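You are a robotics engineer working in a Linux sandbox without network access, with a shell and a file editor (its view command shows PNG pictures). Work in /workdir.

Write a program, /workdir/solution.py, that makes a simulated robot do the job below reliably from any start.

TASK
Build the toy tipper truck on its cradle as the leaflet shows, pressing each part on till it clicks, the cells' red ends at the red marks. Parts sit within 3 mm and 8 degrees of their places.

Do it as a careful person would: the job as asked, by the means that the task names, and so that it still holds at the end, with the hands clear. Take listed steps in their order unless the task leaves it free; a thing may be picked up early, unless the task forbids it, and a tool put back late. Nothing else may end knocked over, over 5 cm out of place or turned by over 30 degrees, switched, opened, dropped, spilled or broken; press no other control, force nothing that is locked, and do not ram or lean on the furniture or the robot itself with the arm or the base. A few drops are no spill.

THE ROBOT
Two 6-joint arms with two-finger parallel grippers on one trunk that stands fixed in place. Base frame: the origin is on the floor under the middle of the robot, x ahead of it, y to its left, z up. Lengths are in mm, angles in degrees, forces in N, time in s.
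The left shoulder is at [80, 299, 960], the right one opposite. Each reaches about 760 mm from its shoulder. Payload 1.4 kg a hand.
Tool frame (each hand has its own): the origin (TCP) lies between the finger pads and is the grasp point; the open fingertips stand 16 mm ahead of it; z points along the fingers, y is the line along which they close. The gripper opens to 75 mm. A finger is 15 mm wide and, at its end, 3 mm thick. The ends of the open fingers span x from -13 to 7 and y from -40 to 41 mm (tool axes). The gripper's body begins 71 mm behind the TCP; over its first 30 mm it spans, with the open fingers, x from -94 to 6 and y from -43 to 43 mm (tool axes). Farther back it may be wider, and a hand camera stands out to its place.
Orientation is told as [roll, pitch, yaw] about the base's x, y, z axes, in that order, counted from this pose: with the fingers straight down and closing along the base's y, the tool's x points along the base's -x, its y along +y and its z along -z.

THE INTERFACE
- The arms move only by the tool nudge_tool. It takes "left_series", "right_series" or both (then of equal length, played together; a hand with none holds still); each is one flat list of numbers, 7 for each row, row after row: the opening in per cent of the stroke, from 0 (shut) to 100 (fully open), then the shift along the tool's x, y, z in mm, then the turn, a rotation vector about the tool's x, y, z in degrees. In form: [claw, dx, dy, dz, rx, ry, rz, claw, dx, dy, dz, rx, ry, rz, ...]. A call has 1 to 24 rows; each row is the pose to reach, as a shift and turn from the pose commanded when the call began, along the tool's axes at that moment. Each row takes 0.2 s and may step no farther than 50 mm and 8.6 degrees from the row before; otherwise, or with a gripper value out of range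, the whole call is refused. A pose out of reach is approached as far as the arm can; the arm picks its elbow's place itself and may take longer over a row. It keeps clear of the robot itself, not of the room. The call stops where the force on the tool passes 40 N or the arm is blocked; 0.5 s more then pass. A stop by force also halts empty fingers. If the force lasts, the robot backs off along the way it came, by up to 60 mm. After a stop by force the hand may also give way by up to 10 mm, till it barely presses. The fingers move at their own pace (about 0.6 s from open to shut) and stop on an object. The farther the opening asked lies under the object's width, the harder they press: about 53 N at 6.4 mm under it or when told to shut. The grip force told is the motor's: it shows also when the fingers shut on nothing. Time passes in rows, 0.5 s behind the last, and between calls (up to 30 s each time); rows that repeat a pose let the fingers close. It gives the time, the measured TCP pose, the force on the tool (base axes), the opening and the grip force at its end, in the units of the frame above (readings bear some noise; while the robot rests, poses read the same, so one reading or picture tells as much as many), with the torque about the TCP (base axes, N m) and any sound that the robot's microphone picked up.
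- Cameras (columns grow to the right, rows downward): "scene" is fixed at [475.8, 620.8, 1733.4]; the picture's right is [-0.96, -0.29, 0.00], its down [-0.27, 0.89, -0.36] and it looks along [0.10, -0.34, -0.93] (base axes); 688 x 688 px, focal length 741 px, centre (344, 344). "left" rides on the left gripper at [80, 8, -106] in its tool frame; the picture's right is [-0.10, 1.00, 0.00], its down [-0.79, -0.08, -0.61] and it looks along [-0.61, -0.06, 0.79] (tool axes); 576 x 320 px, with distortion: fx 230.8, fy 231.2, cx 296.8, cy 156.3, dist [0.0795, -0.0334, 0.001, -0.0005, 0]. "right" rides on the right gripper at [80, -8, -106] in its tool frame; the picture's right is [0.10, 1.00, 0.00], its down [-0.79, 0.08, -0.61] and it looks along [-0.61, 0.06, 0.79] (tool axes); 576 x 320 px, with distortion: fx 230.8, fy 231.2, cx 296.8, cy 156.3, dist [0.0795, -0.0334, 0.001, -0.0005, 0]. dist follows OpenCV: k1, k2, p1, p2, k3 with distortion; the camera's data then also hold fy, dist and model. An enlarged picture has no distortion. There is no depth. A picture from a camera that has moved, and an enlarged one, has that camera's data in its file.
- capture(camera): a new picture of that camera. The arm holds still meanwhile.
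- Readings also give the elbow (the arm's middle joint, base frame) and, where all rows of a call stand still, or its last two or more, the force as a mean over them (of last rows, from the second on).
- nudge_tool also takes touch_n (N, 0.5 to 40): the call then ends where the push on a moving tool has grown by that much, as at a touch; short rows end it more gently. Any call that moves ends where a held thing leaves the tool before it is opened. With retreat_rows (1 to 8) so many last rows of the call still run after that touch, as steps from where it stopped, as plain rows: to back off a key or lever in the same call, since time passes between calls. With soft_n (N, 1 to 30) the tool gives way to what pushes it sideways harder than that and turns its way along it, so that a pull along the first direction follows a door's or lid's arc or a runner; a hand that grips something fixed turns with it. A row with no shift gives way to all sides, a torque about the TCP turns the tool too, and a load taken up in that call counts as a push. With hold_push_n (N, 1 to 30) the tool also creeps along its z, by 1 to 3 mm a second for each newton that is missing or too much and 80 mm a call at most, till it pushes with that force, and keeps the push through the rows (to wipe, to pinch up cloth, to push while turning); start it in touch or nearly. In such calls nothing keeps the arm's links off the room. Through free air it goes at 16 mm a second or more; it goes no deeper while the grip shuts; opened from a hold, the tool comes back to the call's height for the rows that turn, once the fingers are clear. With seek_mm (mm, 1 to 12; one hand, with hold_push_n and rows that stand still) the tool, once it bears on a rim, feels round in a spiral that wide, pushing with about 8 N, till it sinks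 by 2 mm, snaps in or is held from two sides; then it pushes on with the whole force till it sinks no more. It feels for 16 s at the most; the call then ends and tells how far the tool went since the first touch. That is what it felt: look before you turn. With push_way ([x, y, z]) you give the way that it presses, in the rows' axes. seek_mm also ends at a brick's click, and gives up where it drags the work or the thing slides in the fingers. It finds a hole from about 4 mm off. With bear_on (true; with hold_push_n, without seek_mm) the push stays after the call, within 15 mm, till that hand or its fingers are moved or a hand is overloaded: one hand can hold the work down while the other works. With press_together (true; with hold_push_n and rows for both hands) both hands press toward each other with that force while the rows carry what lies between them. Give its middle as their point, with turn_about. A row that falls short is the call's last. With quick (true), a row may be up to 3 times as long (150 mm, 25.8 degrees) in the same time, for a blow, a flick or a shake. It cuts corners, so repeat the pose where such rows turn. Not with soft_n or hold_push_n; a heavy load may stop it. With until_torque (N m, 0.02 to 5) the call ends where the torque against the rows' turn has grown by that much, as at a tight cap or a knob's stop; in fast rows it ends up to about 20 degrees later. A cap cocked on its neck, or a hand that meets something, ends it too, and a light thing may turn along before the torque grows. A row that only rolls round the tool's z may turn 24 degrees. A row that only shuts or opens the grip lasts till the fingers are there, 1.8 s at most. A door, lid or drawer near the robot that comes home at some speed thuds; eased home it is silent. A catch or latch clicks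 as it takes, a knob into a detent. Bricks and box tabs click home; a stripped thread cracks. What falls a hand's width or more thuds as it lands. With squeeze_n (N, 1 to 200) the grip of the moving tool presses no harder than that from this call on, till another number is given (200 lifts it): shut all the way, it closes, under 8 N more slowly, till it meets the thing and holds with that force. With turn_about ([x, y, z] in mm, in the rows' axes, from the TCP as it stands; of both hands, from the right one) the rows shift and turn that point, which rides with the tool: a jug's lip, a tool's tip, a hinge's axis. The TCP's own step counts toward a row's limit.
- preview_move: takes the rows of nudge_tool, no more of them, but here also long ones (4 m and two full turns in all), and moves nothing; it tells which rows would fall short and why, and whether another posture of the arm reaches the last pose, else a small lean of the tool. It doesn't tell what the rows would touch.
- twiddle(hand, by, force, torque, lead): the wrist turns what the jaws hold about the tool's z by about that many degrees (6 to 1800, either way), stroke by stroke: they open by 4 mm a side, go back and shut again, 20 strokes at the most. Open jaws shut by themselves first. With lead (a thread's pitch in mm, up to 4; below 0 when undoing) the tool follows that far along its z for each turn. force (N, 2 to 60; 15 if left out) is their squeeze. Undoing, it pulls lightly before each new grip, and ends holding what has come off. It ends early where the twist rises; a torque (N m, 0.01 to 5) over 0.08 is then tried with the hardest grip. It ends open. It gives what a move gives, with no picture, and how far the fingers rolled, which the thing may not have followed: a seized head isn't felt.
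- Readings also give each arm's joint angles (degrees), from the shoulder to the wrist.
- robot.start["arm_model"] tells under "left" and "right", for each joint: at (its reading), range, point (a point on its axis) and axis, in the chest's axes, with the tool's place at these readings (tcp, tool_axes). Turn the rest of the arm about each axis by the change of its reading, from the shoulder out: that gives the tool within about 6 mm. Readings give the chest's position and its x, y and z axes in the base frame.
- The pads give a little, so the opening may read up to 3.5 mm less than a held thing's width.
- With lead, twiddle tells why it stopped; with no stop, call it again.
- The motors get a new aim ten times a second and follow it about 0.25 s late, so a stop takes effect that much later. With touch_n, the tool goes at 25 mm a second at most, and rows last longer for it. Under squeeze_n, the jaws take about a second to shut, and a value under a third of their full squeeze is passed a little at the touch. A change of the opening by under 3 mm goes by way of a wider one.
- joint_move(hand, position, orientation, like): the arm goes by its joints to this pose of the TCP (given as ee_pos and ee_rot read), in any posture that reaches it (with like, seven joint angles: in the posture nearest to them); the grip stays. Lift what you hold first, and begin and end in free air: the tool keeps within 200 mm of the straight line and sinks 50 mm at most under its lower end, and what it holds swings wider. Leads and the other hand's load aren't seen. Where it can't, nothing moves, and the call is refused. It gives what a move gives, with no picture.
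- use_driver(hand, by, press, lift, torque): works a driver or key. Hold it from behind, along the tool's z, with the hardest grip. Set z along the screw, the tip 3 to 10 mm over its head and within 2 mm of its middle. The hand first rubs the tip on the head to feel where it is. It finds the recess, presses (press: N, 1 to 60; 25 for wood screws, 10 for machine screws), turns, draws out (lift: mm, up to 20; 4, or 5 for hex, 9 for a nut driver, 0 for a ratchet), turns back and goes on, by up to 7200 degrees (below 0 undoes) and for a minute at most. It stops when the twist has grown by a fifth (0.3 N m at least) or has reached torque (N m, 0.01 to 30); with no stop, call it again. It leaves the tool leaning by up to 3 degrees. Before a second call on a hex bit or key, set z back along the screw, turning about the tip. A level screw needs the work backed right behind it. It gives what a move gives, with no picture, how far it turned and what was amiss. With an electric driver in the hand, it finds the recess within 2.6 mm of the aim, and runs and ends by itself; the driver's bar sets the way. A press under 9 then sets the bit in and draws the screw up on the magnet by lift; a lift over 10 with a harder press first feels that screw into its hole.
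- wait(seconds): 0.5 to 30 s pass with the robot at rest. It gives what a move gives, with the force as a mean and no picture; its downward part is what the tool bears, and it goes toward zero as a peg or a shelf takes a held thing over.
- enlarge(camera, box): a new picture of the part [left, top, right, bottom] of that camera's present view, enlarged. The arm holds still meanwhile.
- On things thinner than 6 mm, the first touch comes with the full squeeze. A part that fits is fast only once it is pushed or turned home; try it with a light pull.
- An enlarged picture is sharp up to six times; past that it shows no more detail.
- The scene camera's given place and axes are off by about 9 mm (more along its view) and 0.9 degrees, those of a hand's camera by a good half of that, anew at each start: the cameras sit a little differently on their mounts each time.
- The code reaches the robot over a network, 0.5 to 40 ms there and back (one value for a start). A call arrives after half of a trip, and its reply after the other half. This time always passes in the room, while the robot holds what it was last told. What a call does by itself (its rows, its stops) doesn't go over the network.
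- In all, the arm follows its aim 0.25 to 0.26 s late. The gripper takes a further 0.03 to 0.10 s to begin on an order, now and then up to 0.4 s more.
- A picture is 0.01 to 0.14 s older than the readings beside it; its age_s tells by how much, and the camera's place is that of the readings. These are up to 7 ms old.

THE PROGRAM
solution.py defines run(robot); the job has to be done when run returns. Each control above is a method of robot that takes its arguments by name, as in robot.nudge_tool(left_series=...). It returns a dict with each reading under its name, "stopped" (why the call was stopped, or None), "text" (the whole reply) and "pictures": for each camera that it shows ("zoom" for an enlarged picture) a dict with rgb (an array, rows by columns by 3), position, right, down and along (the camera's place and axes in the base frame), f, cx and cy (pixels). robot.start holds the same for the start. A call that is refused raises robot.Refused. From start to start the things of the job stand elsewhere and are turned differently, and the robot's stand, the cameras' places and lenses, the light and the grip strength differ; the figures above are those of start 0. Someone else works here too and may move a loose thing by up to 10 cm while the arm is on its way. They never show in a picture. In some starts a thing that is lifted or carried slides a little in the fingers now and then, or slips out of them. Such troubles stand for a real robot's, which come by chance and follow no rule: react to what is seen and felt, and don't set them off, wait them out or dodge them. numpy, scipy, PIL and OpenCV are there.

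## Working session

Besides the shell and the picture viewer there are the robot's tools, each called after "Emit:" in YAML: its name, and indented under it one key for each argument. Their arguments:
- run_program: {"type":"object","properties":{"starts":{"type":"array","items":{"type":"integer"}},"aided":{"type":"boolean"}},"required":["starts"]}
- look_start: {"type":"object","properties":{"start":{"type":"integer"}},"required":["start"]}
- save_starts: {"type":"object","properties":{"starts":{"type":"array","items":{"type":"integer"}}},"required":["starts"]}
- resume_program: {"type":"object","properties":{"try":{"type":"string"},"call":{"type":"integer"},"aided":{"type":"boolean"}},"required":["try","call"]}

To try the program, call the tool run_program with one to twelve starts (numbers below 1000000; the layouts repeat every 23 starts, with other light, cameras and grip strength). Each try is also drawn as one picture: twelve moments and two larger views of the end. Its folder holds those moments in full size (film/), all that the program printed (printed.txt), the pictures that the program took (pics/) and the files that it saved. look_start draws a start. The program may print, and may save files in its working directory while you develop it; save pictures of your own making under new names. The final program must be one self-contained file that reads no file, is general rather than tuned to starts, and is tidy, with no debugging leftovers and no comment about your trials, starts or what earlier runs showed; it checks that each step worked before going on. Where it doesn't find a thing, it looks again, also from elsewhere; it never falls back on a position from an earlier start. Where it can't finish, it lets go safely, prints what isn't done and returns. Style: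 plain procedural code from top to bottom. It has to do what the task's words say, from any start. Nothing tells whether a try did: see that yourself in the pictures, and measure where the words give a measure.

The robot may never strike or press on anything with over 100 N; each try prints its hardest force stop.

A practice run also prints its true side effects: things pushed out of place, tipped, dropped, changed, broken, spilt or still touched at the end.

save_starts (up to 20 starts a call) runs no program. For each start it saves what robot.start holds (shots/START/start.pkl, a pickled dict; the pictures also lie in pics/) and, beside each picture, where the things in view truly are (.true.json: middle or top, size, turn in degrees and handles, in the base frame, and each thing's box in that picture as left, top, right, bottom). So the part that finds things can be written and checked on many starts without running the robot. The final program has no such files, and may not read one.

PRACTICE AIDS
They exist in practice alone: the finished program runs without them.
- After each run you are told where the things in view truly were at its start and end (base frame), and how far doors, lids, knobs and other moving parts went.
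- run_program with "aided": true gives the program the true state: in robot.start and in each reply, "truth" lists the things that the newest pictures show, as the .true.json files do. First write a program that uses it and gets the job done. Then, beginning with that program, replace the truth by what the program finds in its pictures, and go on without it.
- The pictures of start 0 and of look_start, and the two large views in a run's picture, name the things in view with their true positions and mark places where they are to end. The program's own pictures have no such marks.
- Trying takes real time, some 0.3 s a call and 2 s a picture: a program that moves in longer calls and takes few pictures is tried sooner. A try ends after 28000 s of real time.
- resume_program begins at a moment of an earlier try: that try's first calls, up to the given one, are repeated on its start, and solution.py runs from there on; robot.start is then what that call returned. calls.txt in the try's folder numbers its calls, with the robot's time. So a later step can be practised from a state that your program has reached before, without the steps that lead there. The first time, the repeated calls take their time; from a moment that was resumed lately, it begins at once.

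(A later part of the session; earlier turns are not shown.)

Emit:
run_program:
  starts: [339,340,341,342,343,344,345,346,347,348,349,350]
  aided: false

```text
start 339: the program ran to its end; ended at 1008 s after 677 calls; force stops 0; side effects: none; picture: runs/050_start339/film.png
truly, at the start (base frame, mm): truck chassis middle [534.0, 254.0, 765.0], turned -132.0 degrees; drive gearbox middle [518.0, 372.0, 759.0], turned -59.0 degrees; front axle middle [456.0, 312.0, 755.0], turned -53.0 degrees; truck wheel middle [439.0, 73.0, 776.0], turned -135.0 degrees; truck wheel middle [382.0, 17.0, 776.0], turned -135.0 degrees; truck wheel middle [482.0, 30.0, 776.0], turned -135.0 degrees; truck wheel middle [425.0, -26.0, 776.0], turned -135.0 degrees; pen cell middle [365.0, 169.0, 761.0], turned -135.0 degrees; pen cell middle [393.0, 142.0, 761.0], turned -135.0 degrees; battery cover middle [624.0, 442.0, 758.0], turned -161.0 degrees; truck cab middle [672.0, 361.0, 776.0], turned -131.0 degrees; roof beacon middle [743.0, 400.0, 756.0], turned -120.0 degrees; tipper bed middle [779.0, 342.0, 769.0], turned -133.0 degrees
truly, at the end (base frame, mm): truck chassis middle [599.0, 175.0, 805.0], turned -136.0 degrees; drive gearbox middle [637.0, 212.0, 803.0], turned -136.0 degrees; front axle middle [558.0, 135.0, 798.0], turned 44.0 degrees; truck wheel middle [532.0, 161.0, 798.0], turned -136.0 degrees; truck wheel middle [619.0, 246.0, 798.0], turned -136.0 degrees; truck wheel middle [672.0, 193.0, 798.0], turned -136.0 degrees; truck wheel middle [584.0, 108.0, 798.0], turned -136.0 degrees; pen cell middle [586.0, 177.0, 805.0], turned -136.0 degrees; pen cell middle [601.0, 162.0, 804.0], turned 45.0 degrees; battery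 cover middle [593.0, 169.0, 805.0], turned -136.0 degrees; truck cab middle [554.0, 131.0, 834.0], turned -136.0 degrees; roof beacon middle [557.0, 134.0, 865.0], turned -143.0 degrees; tipper bed middle [622.0, 198.0, 837.0], turned -136.0 degrees
The truck is built.

start 340: the program ran to its end; ended at 1037 s after 650 calls; force stops 0; side effects: none; picture: runs/050_start340/film.png
truly, at the start (base frame, mm): truck chassis middle [527.0, 249.0, 765.0], turned -135.0 degrees; drive gearbox middle [504.0, 330.0, 759.0], turned -44.0 degrees; front axle middle [442.0, 274.0, 755.0], turned -50.0 degrees; truck wheel middle [439.0, 73.0, 776.0], turned -135.0 degrees; truck wheel middle [382.0, 17.0, 776.0], turned -135.0 degrees; truck wheel middle [482.0, 30.0, 776.0], turned -135.0 degrees; truck wheel middle [425.0, -26.0, 776.0], turned -135.0 degrees; pen cell middle [365.0, 169.0, 761.0], turned -135.0 degrees; pen cell middle [393.0, 142.0, 761.0], turned -135.0 degrees; battery cover middle [602.0, 422.0, 758.0], turned -125.0 degrees; truck cab middle [683.0, 359.0, 776.0], turned -136.0 degrees; roof beacon middle [718.0, 430.0, 756.0], turned -125.0 degrees; tipper bed middle [753.0, 312.0, 769.0], turned -131.0 degrees
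truly, at the end (base frame, mm): truck chassis middle [599.0, 175.0, 805.0], turned -136.0 degrees; drive gearbox middle [637.0, 212.0, 803.0], turned -135.0 degrees; front axle middle [558.0, 135.0, 798.0], turned 44.0 degrees; truck wheel middle [532.0, 162.0, 798.0], turned -136.0 degrees; truck wheel middle [619.0, 246.0, 798.0], turned -135.0 degrees; truck wheel middle [671.0, 193.0, 798.0], turned -135.0 degrees; truck wheel middle [584.0, 108.0, 798.0], turned -136.0 degrees; pen cell middle [586.0, 177.0, 804.0], turned -135.0 degrees; pen cell middle [601.0, 162.0, 804.0], turned 45.0 degrees; battery cover middle [593.0, 169.0, 805.0], turned -136.0 degrees; truck cab middle [554.0, 131.0, 834.0], turned -136.0 degrees; roof beacon middle [557.0, 134.0, 865.0], turned -149.0 degrees; tipper bed middle [622.0, 197.0, 837.0], turned -136.0 degrees
chassis: the chassis isn't where it was
gearbox: the gearbox left the fingers
bed: the bed left the fingers
The truck is built.

start 341: the program ran to its end; ended at 951 s after 636 calls; force stops 0; side effects: none; picture: runs/050_start341/film.png
truly, at the start (base frame, mm): truck chassis middle [530.0, 225.0, 765.0], turned -133.0 degrees; drive gearbox middle [491.0, 321.0, 759.0], turned -62.0 degrees; front axle middle [432.0, 240.0, 755.0], turned -71.0 degrees; truck wheel middle [439.0, 73.0, 776.0], turned -135.0 degrees; truck wheel middle [382.0, 17.0, 776.0], turned -135.0 degrees; truck wheel middle [482.0, 30.0, 776.0], turned -135.0 degrees; truck wheel middle [425.0, -26.0, 776.0], turned -135.0 degrees; pen cell middle [365.0, 169.0, 761.0], turned -135.0 degrees; pen cell middle [393.0, 142.0, 761.0], turned -135.0 degrees; battery cover middle [590.0, 446.0, 758.0],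 turned -121.0 degrees; truck cab middle [658.0, 347.0, 776.0], turned -144.0 degrees; roof beacon middle [750.0, 463.0, 756.0], turned -145.0 degrees; tipper bed middle [742.0, 299.0, 769.0], turned -135.0 degrees
truly, at the end (base frame, mm): truck chassis middle [599.0, 175.0, 805.0], turned -136.0 degrees; drive gearbox middle [637.0, 212.0, 803.0], turned -136.0 degrees; front axle middle [558.0, 135.0, 798.0], turned 44.0 degrees; truck wheel middle [532.0, 162.0, 798.0], turned -136.0 degrees; truck wheel middle [620.0, 247.0, 798.0], turned -136.0 degrees; truck wheel middle [671.0, 193.0, 798.0], turned -136.0 degrees; truck wheel middle [584.0, 108.0, 798.0], turned -136.0 degrees; pen cell middle [586.0, 178.0, 805.0], turned -136.0 degrees; pen cell middle [601.0, 162.0, 804.0], turned 45.0 degrees; battery cover middle [593.0, 170.0, 805.0], turned -136.0 degrees; truck cab middle [554.0, 131.0, 834.0], turned -136.0 degrees; roof beacon middle [557.0, 134.0, 865.0], turned -166.0 degrees; tipper bed middle [622.0, 198.0, 837.0], turned -136.0 degrees
The truck is built.

start 342: the program ran to its end; ended at 1338 s after 858 calls; force stops 0; side effects: none; picture: runs/050_start342/film.png
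truly, at the start (base frame, mm): truck chassis middle [525.0, 215.0, 765.0], turned -136.0 degrees; drive gearbox middle [497.0, 328.0, 759.0], turned -19.0 degrees; front axle middle [412.0, 270.0, 755.0], turned -49.0 degrees; truck wheel middle [439.0, 73.0, 776.0], turned -135.0 degrees; truck wheel middle [382.0, 17.0, 776.0], turned -135.0 degrees; truck wheel middle [482.0, 30.0, 776.0], turned -135.0 degrees; truck wheel middle [425.0, -26.0, 776.0], turned -135.0 degrees; pen cell middle [365.0, 169.0, 761.0], turned -135.0 degrees; pen cell middle [393.0, 142.0, 761.0], turned -135.0 degrees; battery cover middle [605.0, 342.0, 758.0], turned -128.0 degrees; truck cab middle [692.0, 365.0, 776.0], turned -130.0 degrees; roof beacon middle [587.0, 406.0, 756.0], turned -108.0 degrees; tipper bed middle [768.0, 317.0, 769.0], turned -122.0 degrees
truly, at the end (base frame, mm): truck chassis middle [599.0, 175.0, 805.0], turned -136.0 degrees; drive gearbox middle [637.0, 212.0, 803.0], turned -135.0 degrees; front axle middle [558.0, 135.0, 798.0], turned 44.0 degrees; truck wheel middle [532.0, 162.0, 798.0], turned 44.0 degrees; truck wheel middle [619.0, 246.0, 798.0], turned 45.0 degrees; truck wheel middle [671.0, 193.0, 798.0], turned -135.0 degrees; truck wheel middle [584.0, 108.0, 798.0], turned -136.0 degrees; pen cell middle [586.0, 177.0, 805.0], turned -137.0 degrees; pen cell middle [601.0, 162.0, 804.0], turned 45.0 degrees; battery cover middle [593.0, 169.0, 805.0], turned -136.0 degrees; truck cab middle [554.0, 131.0, 834.0], turned -135.0 degrees; roof beacon middle [557.0, 134.0, 865.0], turned -133.0 degrees; tipper bed middle [622.0, 197.0, 837.0], turned -135.0 degrees
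chassis: the chassis isn't where it was
gearbox: the gearbox left the fingers
wheel: the wheel left the fingers
wheel: the wheel left the fingers
bed: the bed was moved
The truck is built.

start 343: the program ran to its end; ended at 876 s after 587 calls; force stops 0; side effects: none; picture: runs/050_start343/film.png
truly, at the start (base frame, mm): truck chassis middle [532.0, 237.0, 765.0], turned -143.0 degrees; drive gearbox middle [491.0, 338.0, 759.0], turned -66.0 degrees; front axle middle [422.0, 264.0, 755.0], turned -21.0 degrees; truck wheel middle [439.0, 73.0, 776.0], turned -135.0 degrees; truck wheel middle [382.0, 17.0, 776.0], turned -135.0 degrees; truck wheel middle [482.0, 30.0, 776.0], turned -135.0 degrees; truck wheel middle [425.0, -26.0, 776.0], turned -135.0 degrees; pen cell middle [365.0, 169.0, 761.0], turned -135.0 degrees; pen cell middle [393.0, 142.0, 761.0], turned -135.0 degrees; battery cover middle [581.0, 408.0, 758.0], turned -154.0 degrees; truck cab middle [694.0, 377.0, 776.0], turned -145.0 degrees; roof beacon middle [678.0, 438.0, 756.0], turned -120.0 degrees; tipper bed middle [786.0, 312.0, 769.0], turned -139.0 degrees
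truly, at the end (base frame, mm): truck chassis middle [599.0, 175.0, 805.0], turned -136.0 degrees; drive gearbox middle [637.0, 212.0, 803.0], turned -136.0 degrees; front axle middle [558.0, 135.0, 798.0], turned 44.0 degrees; truck wheel middle [532.0, 162.0, 798.0], turned -136.0 degrees; truck wheel middle [619.0, 247.0, 798.0], turned -136.0 degrees; truck wheel middle [671.0, 194.0, 798.0], turned -136.0 degrees; truck wheel middle [584.0, 108.0, 798.0], turned -136.0 degrees; pen cell middle [586.0, 177.0, 805.0], turned -136.0 degrees; pen cell middle [601.0, 162.0, 804.0], turned 45.0 degrees; battery cover middle [593.0, 170.0, 805.0], turned -136.0 degrees; truck cab middle [554.0, 131.0, 834.0], turned -136.0 degrees; roof beacon middle [557.0, 134.0, 865.0], turned -146.0 degrees; tipper bed middle [622.0, 198.0, 837.0], turned -135.0 degrees
The truck is built.

start 344: the program ran to its end; ended at 1264 s after 821 calls; force stops 0; side effects: none; picture: runs/050_start344/film.png
truly, at the start (base frame, mm): truck chassis middle [523.0, 221.0, 765.0], turned -143.0 degrees; drive gearbox middle [531.0, 360.0, 759.0], turned -53.0 degrees; front axle middle [462.0, 288.0, 755.0], turned -66.0 degrees; truck wheel middle [439.0, 73.0, 776.0], turned -135.0 degrees; truck wheel middle [382.0, 17.0, 776.0], turned -135.0 degrees; truck wheel middle [482.0, 30.0, 776.0], turned -135.0 degrees; truck wheel middle [425.0, -26.0, 776.0], turned -135.0 degrees; pen cell middle [365.0, 169.0, 761.0], turned -135.0 degrees; pen cell middle [393.0, 142.0, 761.0], turned -135.0 degrees; battery cover middle [607.0, 410.0, 758.0], turned -123.0 degrees; truck cab middle [669.0, 340.0, 776.0], turned -131.0 degrees; roof beacon middle [737.0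, 310.0, 756.0], turned -161.0 degrees; tipper bed middle [795.0, 380.0, 769.0], turned -135.0 degrees
truly, at the end (base frame, mm): truck chassis middle [599.0, 175.0, 805.0], turned -136.0 degrees; drive gearbox middle [637.0, 212.0, 803.0], turned -136.0 degrees; front axle middle [558.0, 135.0, 798.0], turned 44.0 degrees; truck wheel middle [532.0, 162.0, 798.0], turned -136.0 degrees; truck wheel middle [619.0, 247.0, 798.0], turned 44.0 degrees; truck wheel middle [671.0, 194.0, 798.0], turned -136.0 degrees; truck wheel middle [584.0, 108.0, 798.0], turned -136.0 degrees; pen cell middle [586.0, 178.0, 805.0], turned -137.0 degrees; pen cell middle [601.0, 162.0, 804.0], turned 45.0 degrees; battery cover middle [594.0, 170.0, 805.0], turned -136.0 degrees; truck cab middle [555.0, 131.0, 834.0], turned -135.0 degrees; roof beacon middle [558.0, 134.0, 865.0], turned -176.0 degrees; tipper bed middle [623.0, 198.0, 837.0], turned -136.0 degrees
chassis: the chassis isn't where it was
wheel: the wheel left the fingers
The truck is built.

start 345: the program ran to its end; ended at 1295 s after 850 calls; force stops 0; side effects: none; picture: runs/050_start345/film.png
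truly, at the start (base frame, mm): truck chassis middle [546.0, 263.0, 765.0], turned -135.0 degrees; drive gearbox middle [512.0, 330.0, 759.0], turned -40.0 degrees; front axle middle [423.0, 255.0, 755.0], turned -51.0 degrees; truck wheel middle [439.0, 73.0, 776.0], turned -135.0 degrees; truck wheel middle [382.0, 17.0, 776.0], turned -135.0 degrees; truck wheel middle [482.0, 30.0, 776.0], turned -135.0 degrees; truck wheel middle [425.0, -26.0, 776.0], turned -135.0 degrees; pen cell middle [365.0, 169.0, 761.0], turned -135.0 degrees; pen cell middle [393.0, 142.0, 761.0], turned -135.0 degrees; battery cover middle [600.0, 418.0, 758.0], turned -133.0 degrees; truck cab middle [680.0, 368.0, 776.0], turned -128.0 degrees; roof beacon middle [770.0, 440.0, 756.0], turned -136.0 degrees; tipper bed middle [786.0, 355.0, 769.0], turned -135.0 degrees
truly, at the end (base frame, mm): truck chassis middle [599.0, 175.0, 805.0], turned -136.0 degrees; drive gearbox middle [637.0, 212.0, 803.0], turned -136.0 degrees; front axle middle [558.0, 135.0, 798.0], turned 44.0 degrees; truck wheel middle [532.0, 162.0, 798.0], turned -136.0 degrees; truck wheel middle [619.0, 247.0, 798.0], turned -136.0 degrees; truck wheel middle [671.0, 194.0, 798.0], turned -136.0 degrees; truck wheel middle [584.0, 108.0, 798.0], turned -136.0 degrees; pen cell middle [586.0, 177.0, 804.0], turned -136.0 degrees; pen cell middle [601.0, 162.0, 804.0], turned 45.0 degrees; battery cover middle [593.0, 170.0, 805.0], turned -135.0 degrees; truck cab middle [554.0, 131.0, 834.0], turned -135.0 degrees; roof beacon middle [557.0, 134.0, 865.0], turned -163.0 degrees; tipper bed middle [622.0, 198.0, 837.0], turned -135.0 degrees
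cell: the cell left the fingers
cell: the fingers didn't close on the cell
cell: the cell isn't where it was
cell: the fingers didn't close on the cell
cell: the cell isn't where it was
cell: the fingers didn't close on the cell
cell: the cell isn't where it was
The truck is built.

start 346: the program ran to its end; ended at 965 s after 633 calls; force stops 0; side effects: none; picture: runs/050_start346/film.png
truly, at the start (base frame, mm): truck chassis middle [530.0, 239.0, 765.0], turned -133.0 degrees; drive gearbox middle [504.0, 343.0, 759.0], turned -53.0 degrees; front axle middle [421.0, 239.0, 755.0], turned -37.0 degrees; truck wheel middle [439.0, 73.0, 776.0], turned -135.0 degrees; truck wheel middle [382.0, 17.0, 776.0], turned -135.0 degrees; truck wheel middle [482.0, 30.0, 776.0], turned -135.0 degrees; truck wheel middle [425.0, -26.0, 776.0], turned -135.0 degrees; pen cell middle [361.0, 164.0, 761.0], turned -135.0 degrees; pen cell middle [393.0, 142.0, 761.0], turned -135.0 degrees; battery cover middle [557.0, 410.0, 758.0], turned -126.0 degrees; truck cab middle [684.0, 372.0, 776.0], turned -135.0 degrees; roof beacon middle [760.0, 419.0, 756.0], turned -170.0 degrees; tipper bed middle [755.0, 322.0, 769.0], turned -133.0 degrees
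truly, at the end (base frame, mm): truck chassis middle [599.0, 175.0, 805.0], turned -136.0 degrees; drive gearbox middle [637.0, 212.0, 803.0], turned -135.0 degrees; front axle middle [558.0, 135.0, 798.0], turned 44.0 degrees; truck wheel middle [532.0, 162.0, 798.0], turned -136.0 degrees; truck wheel middle [619.0, 246.0, 798.0], turned -135.0 degrees; truck wheel middle [671.0, 194.0, 798.0], turned -135.0 degrees; truck wheel middle [584.0, 108.0, 798.0], turned -136.0 degrees; pen cell middle [586.0, 177.0, 805.0], turned -135.0 degrees; pen cell middle [601.0, 162.0, 804.0], turned 45.0 degrees; battery cover middle [593.0, 169.0, 805.0], turned -135.0 degrees; truck cab middle [554.0, 131.0, 834.0], turned -135.0 degrees; roof beacon middle [557.0, 134.0, 865.0], turned 167.0 degrees; tipper bed middle [622.0, 198.0, 837.0], turned -135.0 degrees
The truck is built.

start 347: the program ran to its end; ended at 929 s after 635 calls; force stops 0; side effects: none; picture: runs/050_start347/film.png
truly, at the start (base frame, mm): truck chassis middle [528.0, 233.0, 765.0], turned -138.0 degrees; drive gearbox middle [488.0, 343.0, 759.0], turned -34.0 degrees; front axle middle [428.0, 238.0, 755.0], turned -48.0 degrees; truck wheel middle [439.0, 73.0, 776.0], turned -135.0 degrees; truck wheel middle [382.0, 17.0, 776.0], turned -135.0 degrees; truck wheel middle [482.0, 30.0, 776.0], turned -135.0 degrees; truck wheel middle [425.0, -26.0, 776.0], turned -135.0 degrees; pen cell middle [365.0, 169.0, 761.0], turned -135.0 degrees; pen cell middle [393.0, 142.0, 761.0], turned -135.0 degrees; battery cover middle [621.0, 420.0, 758.0], turned -136.0 degrees; truck cab middle [683.0, 355.0, 776.0], turned -133.0 degrees; roof beacon middle [685.0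, 442.0, 756.0], turned -161.0 degrees; tipper bed middle [781.0, 326.0, 769.0], turned -135.0 degrees
truly, at the end (base frame, mm): truck chassis middle [599.0, 175.0, 805.0], turned -136.0 degrees; drive gearbox middle [637.0, 212.0, 803.0], turned -136.0 degrees; front axle middle [558.0, 135.0, 798.0], turned 44.0 degrees; truck wheel middle [532.0, 162.0, 798.0], turned -136.0 degrees; truck wheel middle [619.0, 247.0, 798.0], turned -136.0 degrees; truck wheel middle [671.0, 193.0, 798.0], turned -136.0 degrees; truck wheel middle [583.0, 108.0, 798.0], turned -136.0 degrees; pen cell middle [586.0, 177.0, 804.0], turned -136.0 degrees; pen cell middle [601.0, 162.0, 804.0], turned 45.0 degrees; battery cover middle [593.0, 170.0, 805.0], turned -135.0 degrees; truck cab middle [554.0, 132.0, 834.0], turned -136.0 degrees; roof beacon middle [557.0, 134.0, 865.0], turned 174.0 degrees; tipper bed middle [623.0, 198.0, 837.0], turned -136.0 degrees
The truck is built.

start 348: the program ran to its end; ended at 1135 s after 747 calls; force stops 0; side effects: none; picture: runs/050_start348/film.png
truly, at the start (base frame, mm): truck chassis middle [533.0, 219.0, 765.0], turned -127.0 degrees; drive gearbox middle [502.0, 314.0, 759.0], turned -44.0 degrees; front axle middle [433.0, 262.0, 755.0], turned -44.0 degrees; truck wheel middle [439.0, 73.0, 776.0], turned -135.0 degrees; truck wheel middle [382.0, 17.0, 776.0], turned -135.0 degrees; truck wheel middle [482.0, 30.0, 776.0], turned -135.0 degrees; truck wheel middle [425.0, -26.0, 776.0], turned -135.0 degrees; pen cell middle [365.0, 169.0, 761.0], turned -135.0 degrees; pen cell middle [393.0, 142.0, 761.0], turned -135.0 degrees; battery cover middle [586.0, 386.0, 758.0], turned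 -135.0 degrees; truck cab middle [662.0, 349.0, 776.0], turned -130.0 degrees; roof beacon middle [718.0, 400.0, 756.0], turned -116.0 degrees; tipper bed middle [773.0, 337.0, 769.0], turned -137.0 degrees
truly, at the end (base frame, mm): truck chassis middle [598.0, 175.0, 805.0], turned -135.0 degrees; drive gearbox middle [636.0, 213.0, 803.0], turned -135.0 degrees; front axle middle [558.0, 135.0, 798.0], turned 44.0 degrees; truck wheel middle [532.0, 161.0, 798.0], turned -136.0 degrees; truck wheel middle [618.0, 247.0, 798.0], turned -135.0 degrees; truck wheel middle [671.0, 195.0, 798.0], turned -135.0 degrees; truck wheel middle [584.0, 108.0, 798.0], turned -136.0 degrees; pen cell middle [585.0, 178.0, 805.0], turned -135.0 degrees; pen cell middle [601.0, 162.0, 805.0], turned 46.0 degrees; battery cover middle [593.0, 170.0, 805.0], turned -135.0 degrees; truck cab middle [554.0, 131.0, 834.0], turned -135.0 degrees; roof beacon middle [812.0, 398.0, 756.0], turned -117.0 degrees; tipper bed middle [622.0, 198.0, 837.0], turned -135.0 degrees
beacon: the beacon isn't where it was
beacon: the hand can't get at the beacon
beacon: the hand can't get at the beacon
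beacon: the hand can't get at the beacon
beacon: the hand can't get at the beacon
beacon: the hand can't get at the beacon
beacon: the hand can't get at the beacon
beacon: the hand can't get at the beacon
beacon: the hand can't get at the beacon
the beacon can't be found or reached
Not fitted: beacon

start 349: the program ran to its end; ended at 1538 s after 967 calls; force stops 0; side effects: none; picture: runs/050_start349/film.png
truly, at the start (base frame, mm): truck chassis middle [536.0, 224.0, 765.0], turned -136.0 degrees; drive gearbox middle [508.0, 350.0, 759.0], turned -57.0 degrees; front axle middle [394.0, 270.0, 755.0], turned -53.0 degrees; truck wheel middle [439.0, 73.0, 776.0], turned -135.0 degrees; truck wheel middle [382.0, 17.0, 776.0], turned -135.0 degrees; truck wheel middle [482.0, 30.0, 776.0], turned -135.0 degrees; truck wheel middle [425.0, -26.0, 776.0], turned -135.0 degrees; pen cell middle [365.0, 169.0, 761.0], turned -135.0 degrees; pen cell middle [393.0, 142.0, 761.0], turned -135.0 degrees; battery cover middle [584.0, 433.0, 758.0], turned -148.0 degrees; truck cab middle [638.0, 331.0, 776.0], turned -133.0 degrees; roof beacon middle [687.0, 364.0, 756.0], turned -105.0 degrees; tipper bed middle [751.0, 303.0, 769.0], turned -145.0 degrees
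truly, at the end (base frame, mm): truck chassis middle [598.0, 175.0, 805.0], turned -135.0 degrees; drive gearbox middle [636.0, 213.0, 803.0], turned -135.0 degrees; front axle middle [558.0, 135.0, 798.0], turned 45.0 degrees; truck wheel middle [500.0, 195.0, 756.0], turned -135.0 degrees; truck wheel middle [382.0, 17.0, 776.0], turned -135.0 degrees; truck wheel middle [685.0, 180.0, 763.0], turned 83.0 degrees; truck wheel middle [674.0, 191.0, 797.0], turned 78.0 degrees; pen cell middle [585.0, 177.0, 805.0], turned -134.0 degrees; pen cell middle [600.0, 162.0, 804.0], turned 45.0 degrees; battery cover middle [593.0, 170.0, 805.0], turned -135.0 degrees; truck cab middle [638.0, 331.0, 776.0], turned -133.0 degrees; roof beacon middle [687.0, 364.0, 756.0], turned -105.0 degrees; tipper bed middle [751.0, 303.0, 769.0], turned -145.0 degrees
wheel: the truck doesn't show as it should
wheel: the truck doesn't show as it should
wheel: stopped in row 8 (left hand): the arm was blocked; the commanded pose is now the measured one
wheel: stopped in row 1 (left hand): the arm was blocked; the commanded pose is now the measured one
wheel: the truck doesn't show as it should
wheel: the truck doesn't show as it should
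wheel: the wheel isn't where it was
wheel: the truck doesn't show as it should
wheel: the truck doesn't show as it should
wheel: the truck doesn't show as it should
wheel: the truck doesn't show as it should
wheel: the wheel isn't where it was
wheel: the wheel isn't where it was
wheel: the wheel isn't where it was
wheel: the wheel isn't where it was
wheel: the wheel isn't where it was
wheel: the wheel isn't where it was
wheel: the truck doesn't show as it should
wheel: stopped in row 8 (left hand): the arm was blocked (hand on something outside); the commanded pose is now the measured one
wheel: the truck doesn't show as it should
wheel: the wheel isn't where it was
wheel: the wheel isn't where it was
the wheel can't be found or reached
Not fitted: wheel, wheel, wheel, wheel, cab, bed, beacon

start 350: the program ran to its end; ended at 971 s after 658 calls; force stops 0; side effects: none; picture: runs/050_start350/film.png
truly, at the start (base frame, mm): truck chassis middle [529.0, 231.0, 765.0], turned -129.0 degrees; drive gearbox middle [513.0, 370.0, 759.0], turned -44.0 degrees; front axle middle [428.0, 276.0, 755.0], turned -33.0 degrees; truck wheel middle [439.0, 73.0, 776.0], turned -135.0 degrees; truck wheel middle [382.0, 17.0, 776.0], turned -135.0 degrees; truck wheel middle [482.0, 30.0, 776.0], turned -135.0 degrees; truck wheel middle [425.0, -26.0, 776.0], turned -135.0 degrees; pen cell middle [365.0, 169.0, 761.0], turned -135.0 degrees; pen cell middle [393.0, 142.0, 761.0], turned -135.0 degrees; battery cover middle [630.0, 397.0, 758.0], turned -138.0 degrees; truck cab middle [675.0, 333.0, 776.0], turned -147.0 degrees; roof beacon middle [748.0, 430.0, 756.0], turned -171.0 degrees; tipper bed middle [760.0, 298.0, 769.0], turned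 -134.0 degrees
truly, at the end (base frame, mm): truck chassis middle [599.0, 175.0, 805.0], turned -136.0 degrees; drive gearbox middle [637.0, 212.0, 803.0], turned -135.0 degrees; front axle middle [558.0, 135.0, 798.0], turned 44.0 degrees; truck wheel middle [532.0, 161.0, 798.0], turned -136.0 degrees; truck wheel middle [619.0, 247.0, 798.0], turned -135.0 degrees; truck wheel middle [671.0, 194.0, 798.0], turned -135.0 degrees; truck wheel middle [584.0, 108.0, 798.0], turned -136.0 degrees; pen cell middle [586.0, 177.0, 805.0], turned -136.0 degrees; pen cell middle [601.0, 162.0, 804.0], turned 45.0 degrees; battery cover middle [593.0, 169.0, 805.0], turned -136.0 degrees; truck cab middle [554.0, 131.0, 834.0], turned -135.0 degrees; roof beacon middle [557.0, 134.0, 865.0], turned 165.0 degrees; tipper bed middle [622.0, 198.0, 837.0], turned -135.0 degrees
The truck is built.
```

View /workdir/runs/050_start349/film.png

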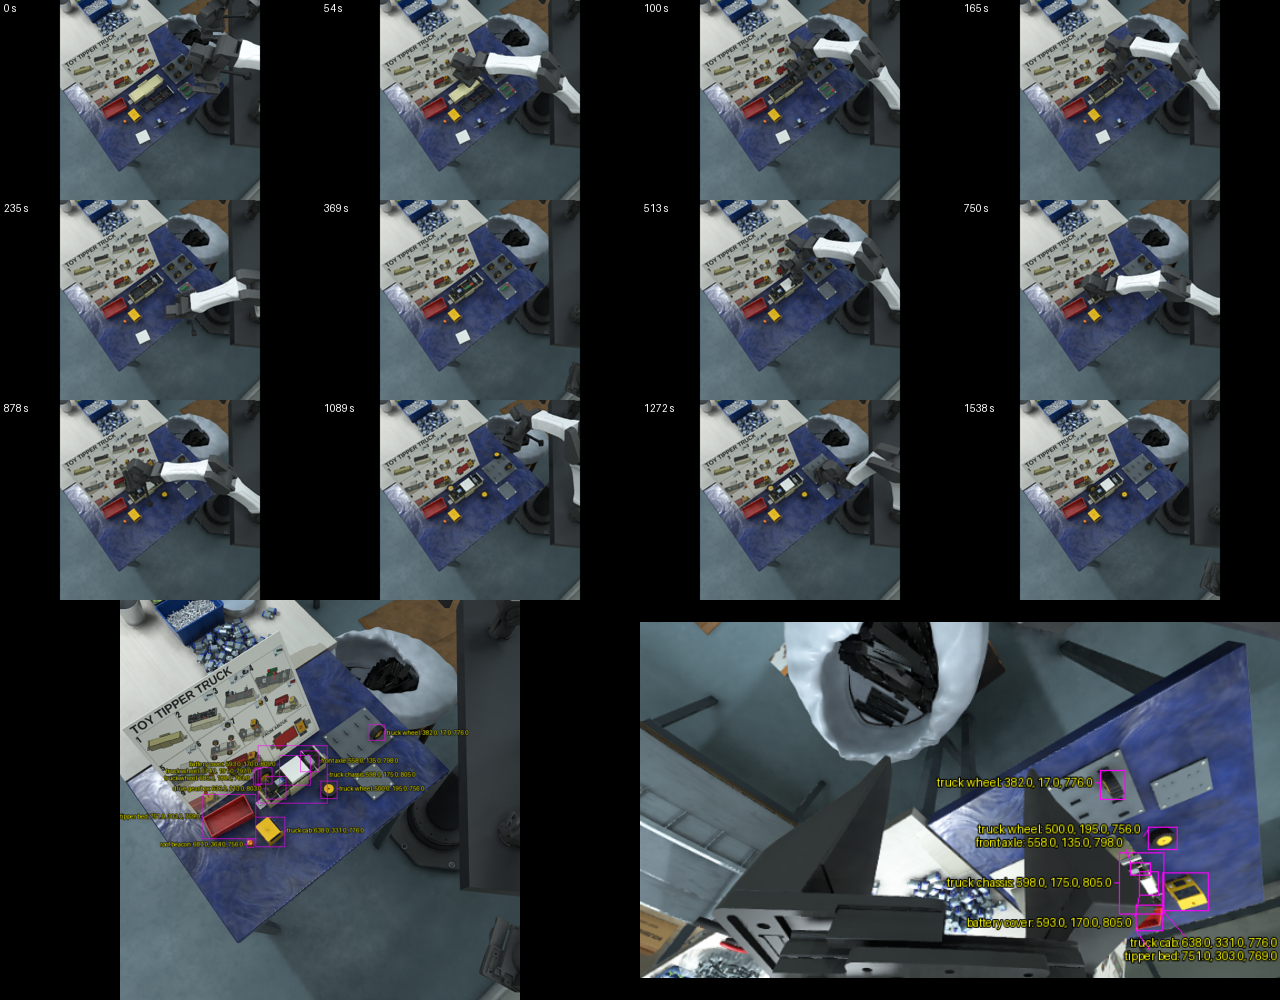

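View /workdir/runs/050_start348/film.png

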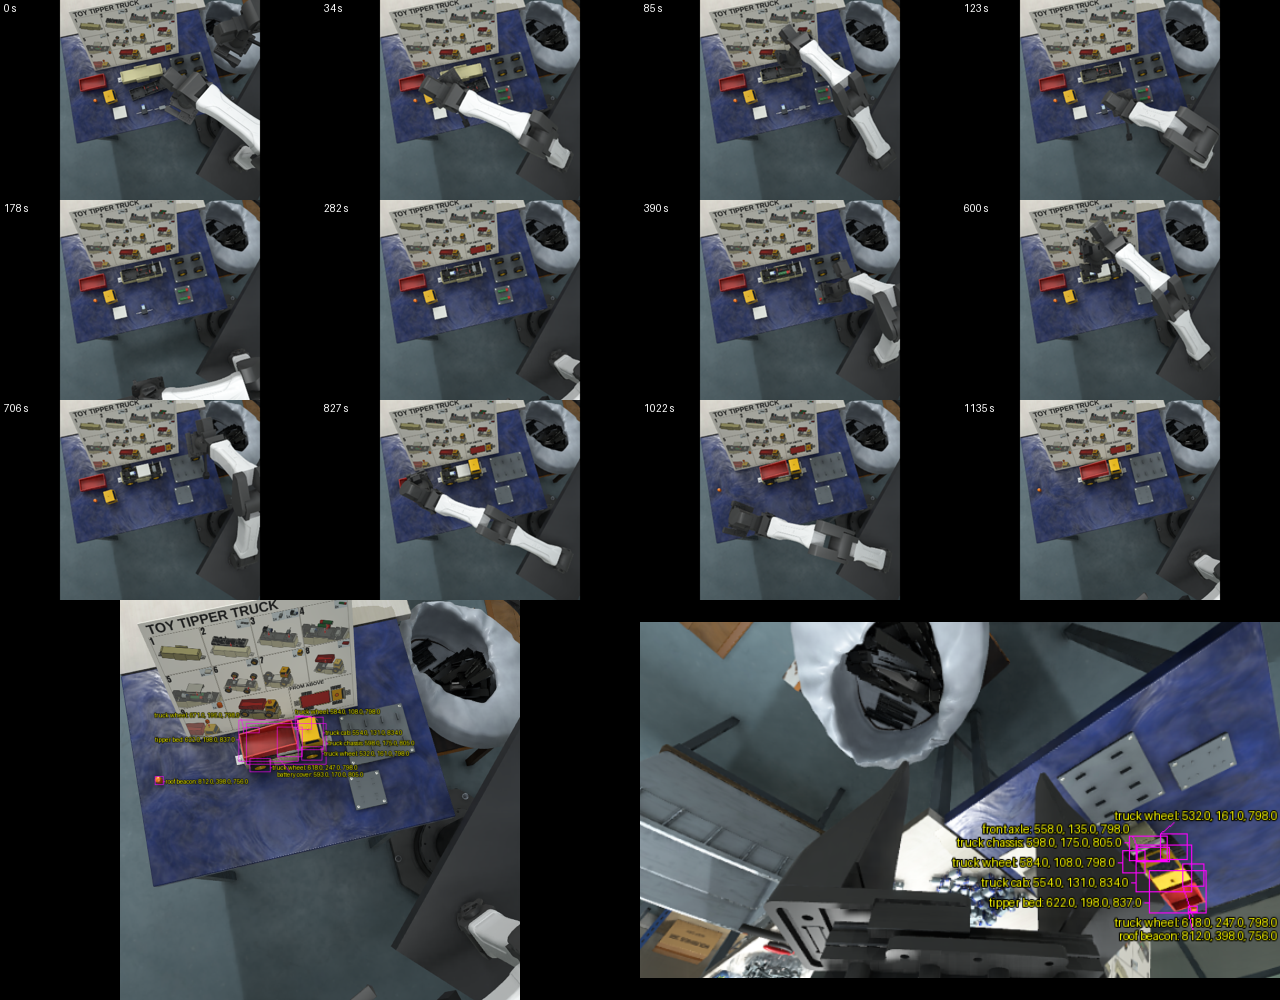

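View /workdir/runs/050_start342/film.png

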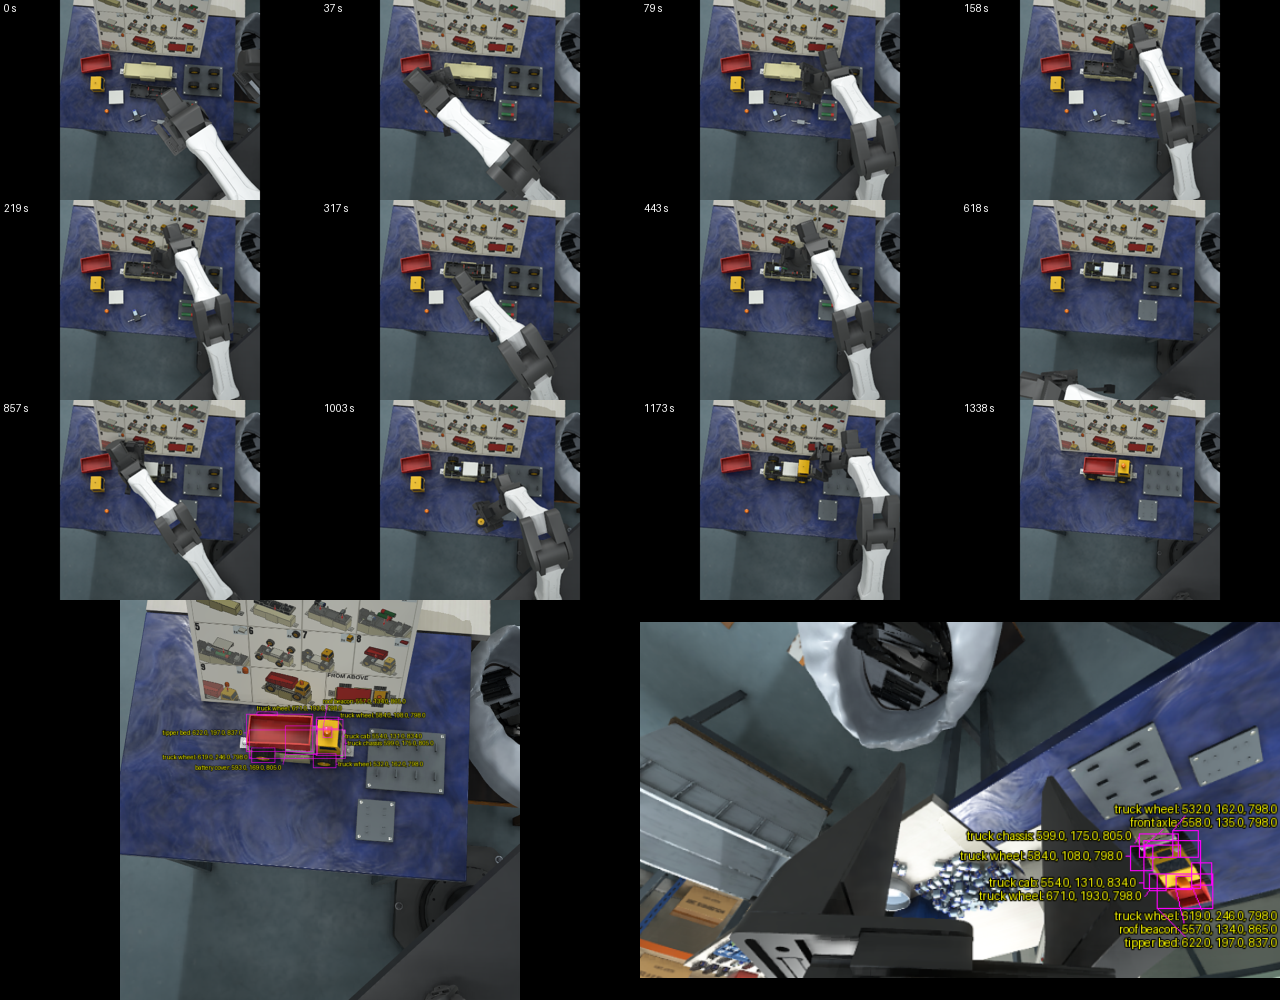

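```bash
cd /workdir; cmp solution.py /tmp/solution_050.py && echo same; grep -nE "#.*(start [0-9]|run [0-9]|trial|debug|TODO)" solution.py; for s in 339 340 341 342 343 344 345 346 347 348 349 350; do echo "$s thuds: $(grep -ci thud runs/050_start$s/calls.txt) blocked: $(grep -ci blocked runs/050_start$s/calls.txt)"; done; grep -iE "thud|blocked|left the|snap|click|pop" runs/050_start349/calls.txt | cut -c1-200 | tail -30; tail -3 runs/050_start349/calls.txt | cut -c1-200
```

```text
same
339 thuds: 0 blocked: 0
340 thuds: 0 blocked: 0
341 thuds: 0 blocked: 0
342 thuds: 0 blocked: 0
343 thuds: 0 blocked: 0
344 thuds: 0 blocked: 0
345 thuds: 0 blocked: 0
346 thuds: 0 blocked: 0
347 thuds: 0 blocked: 0
348 thuds: 0 blocked: 0
349 thuds: 0 blocked: 0
350 thuds: 0 blocked: 0
965 1534.6 s nudge_tool
966 1536.9 s nudge_tool
967 1537.6 s joint_move
```

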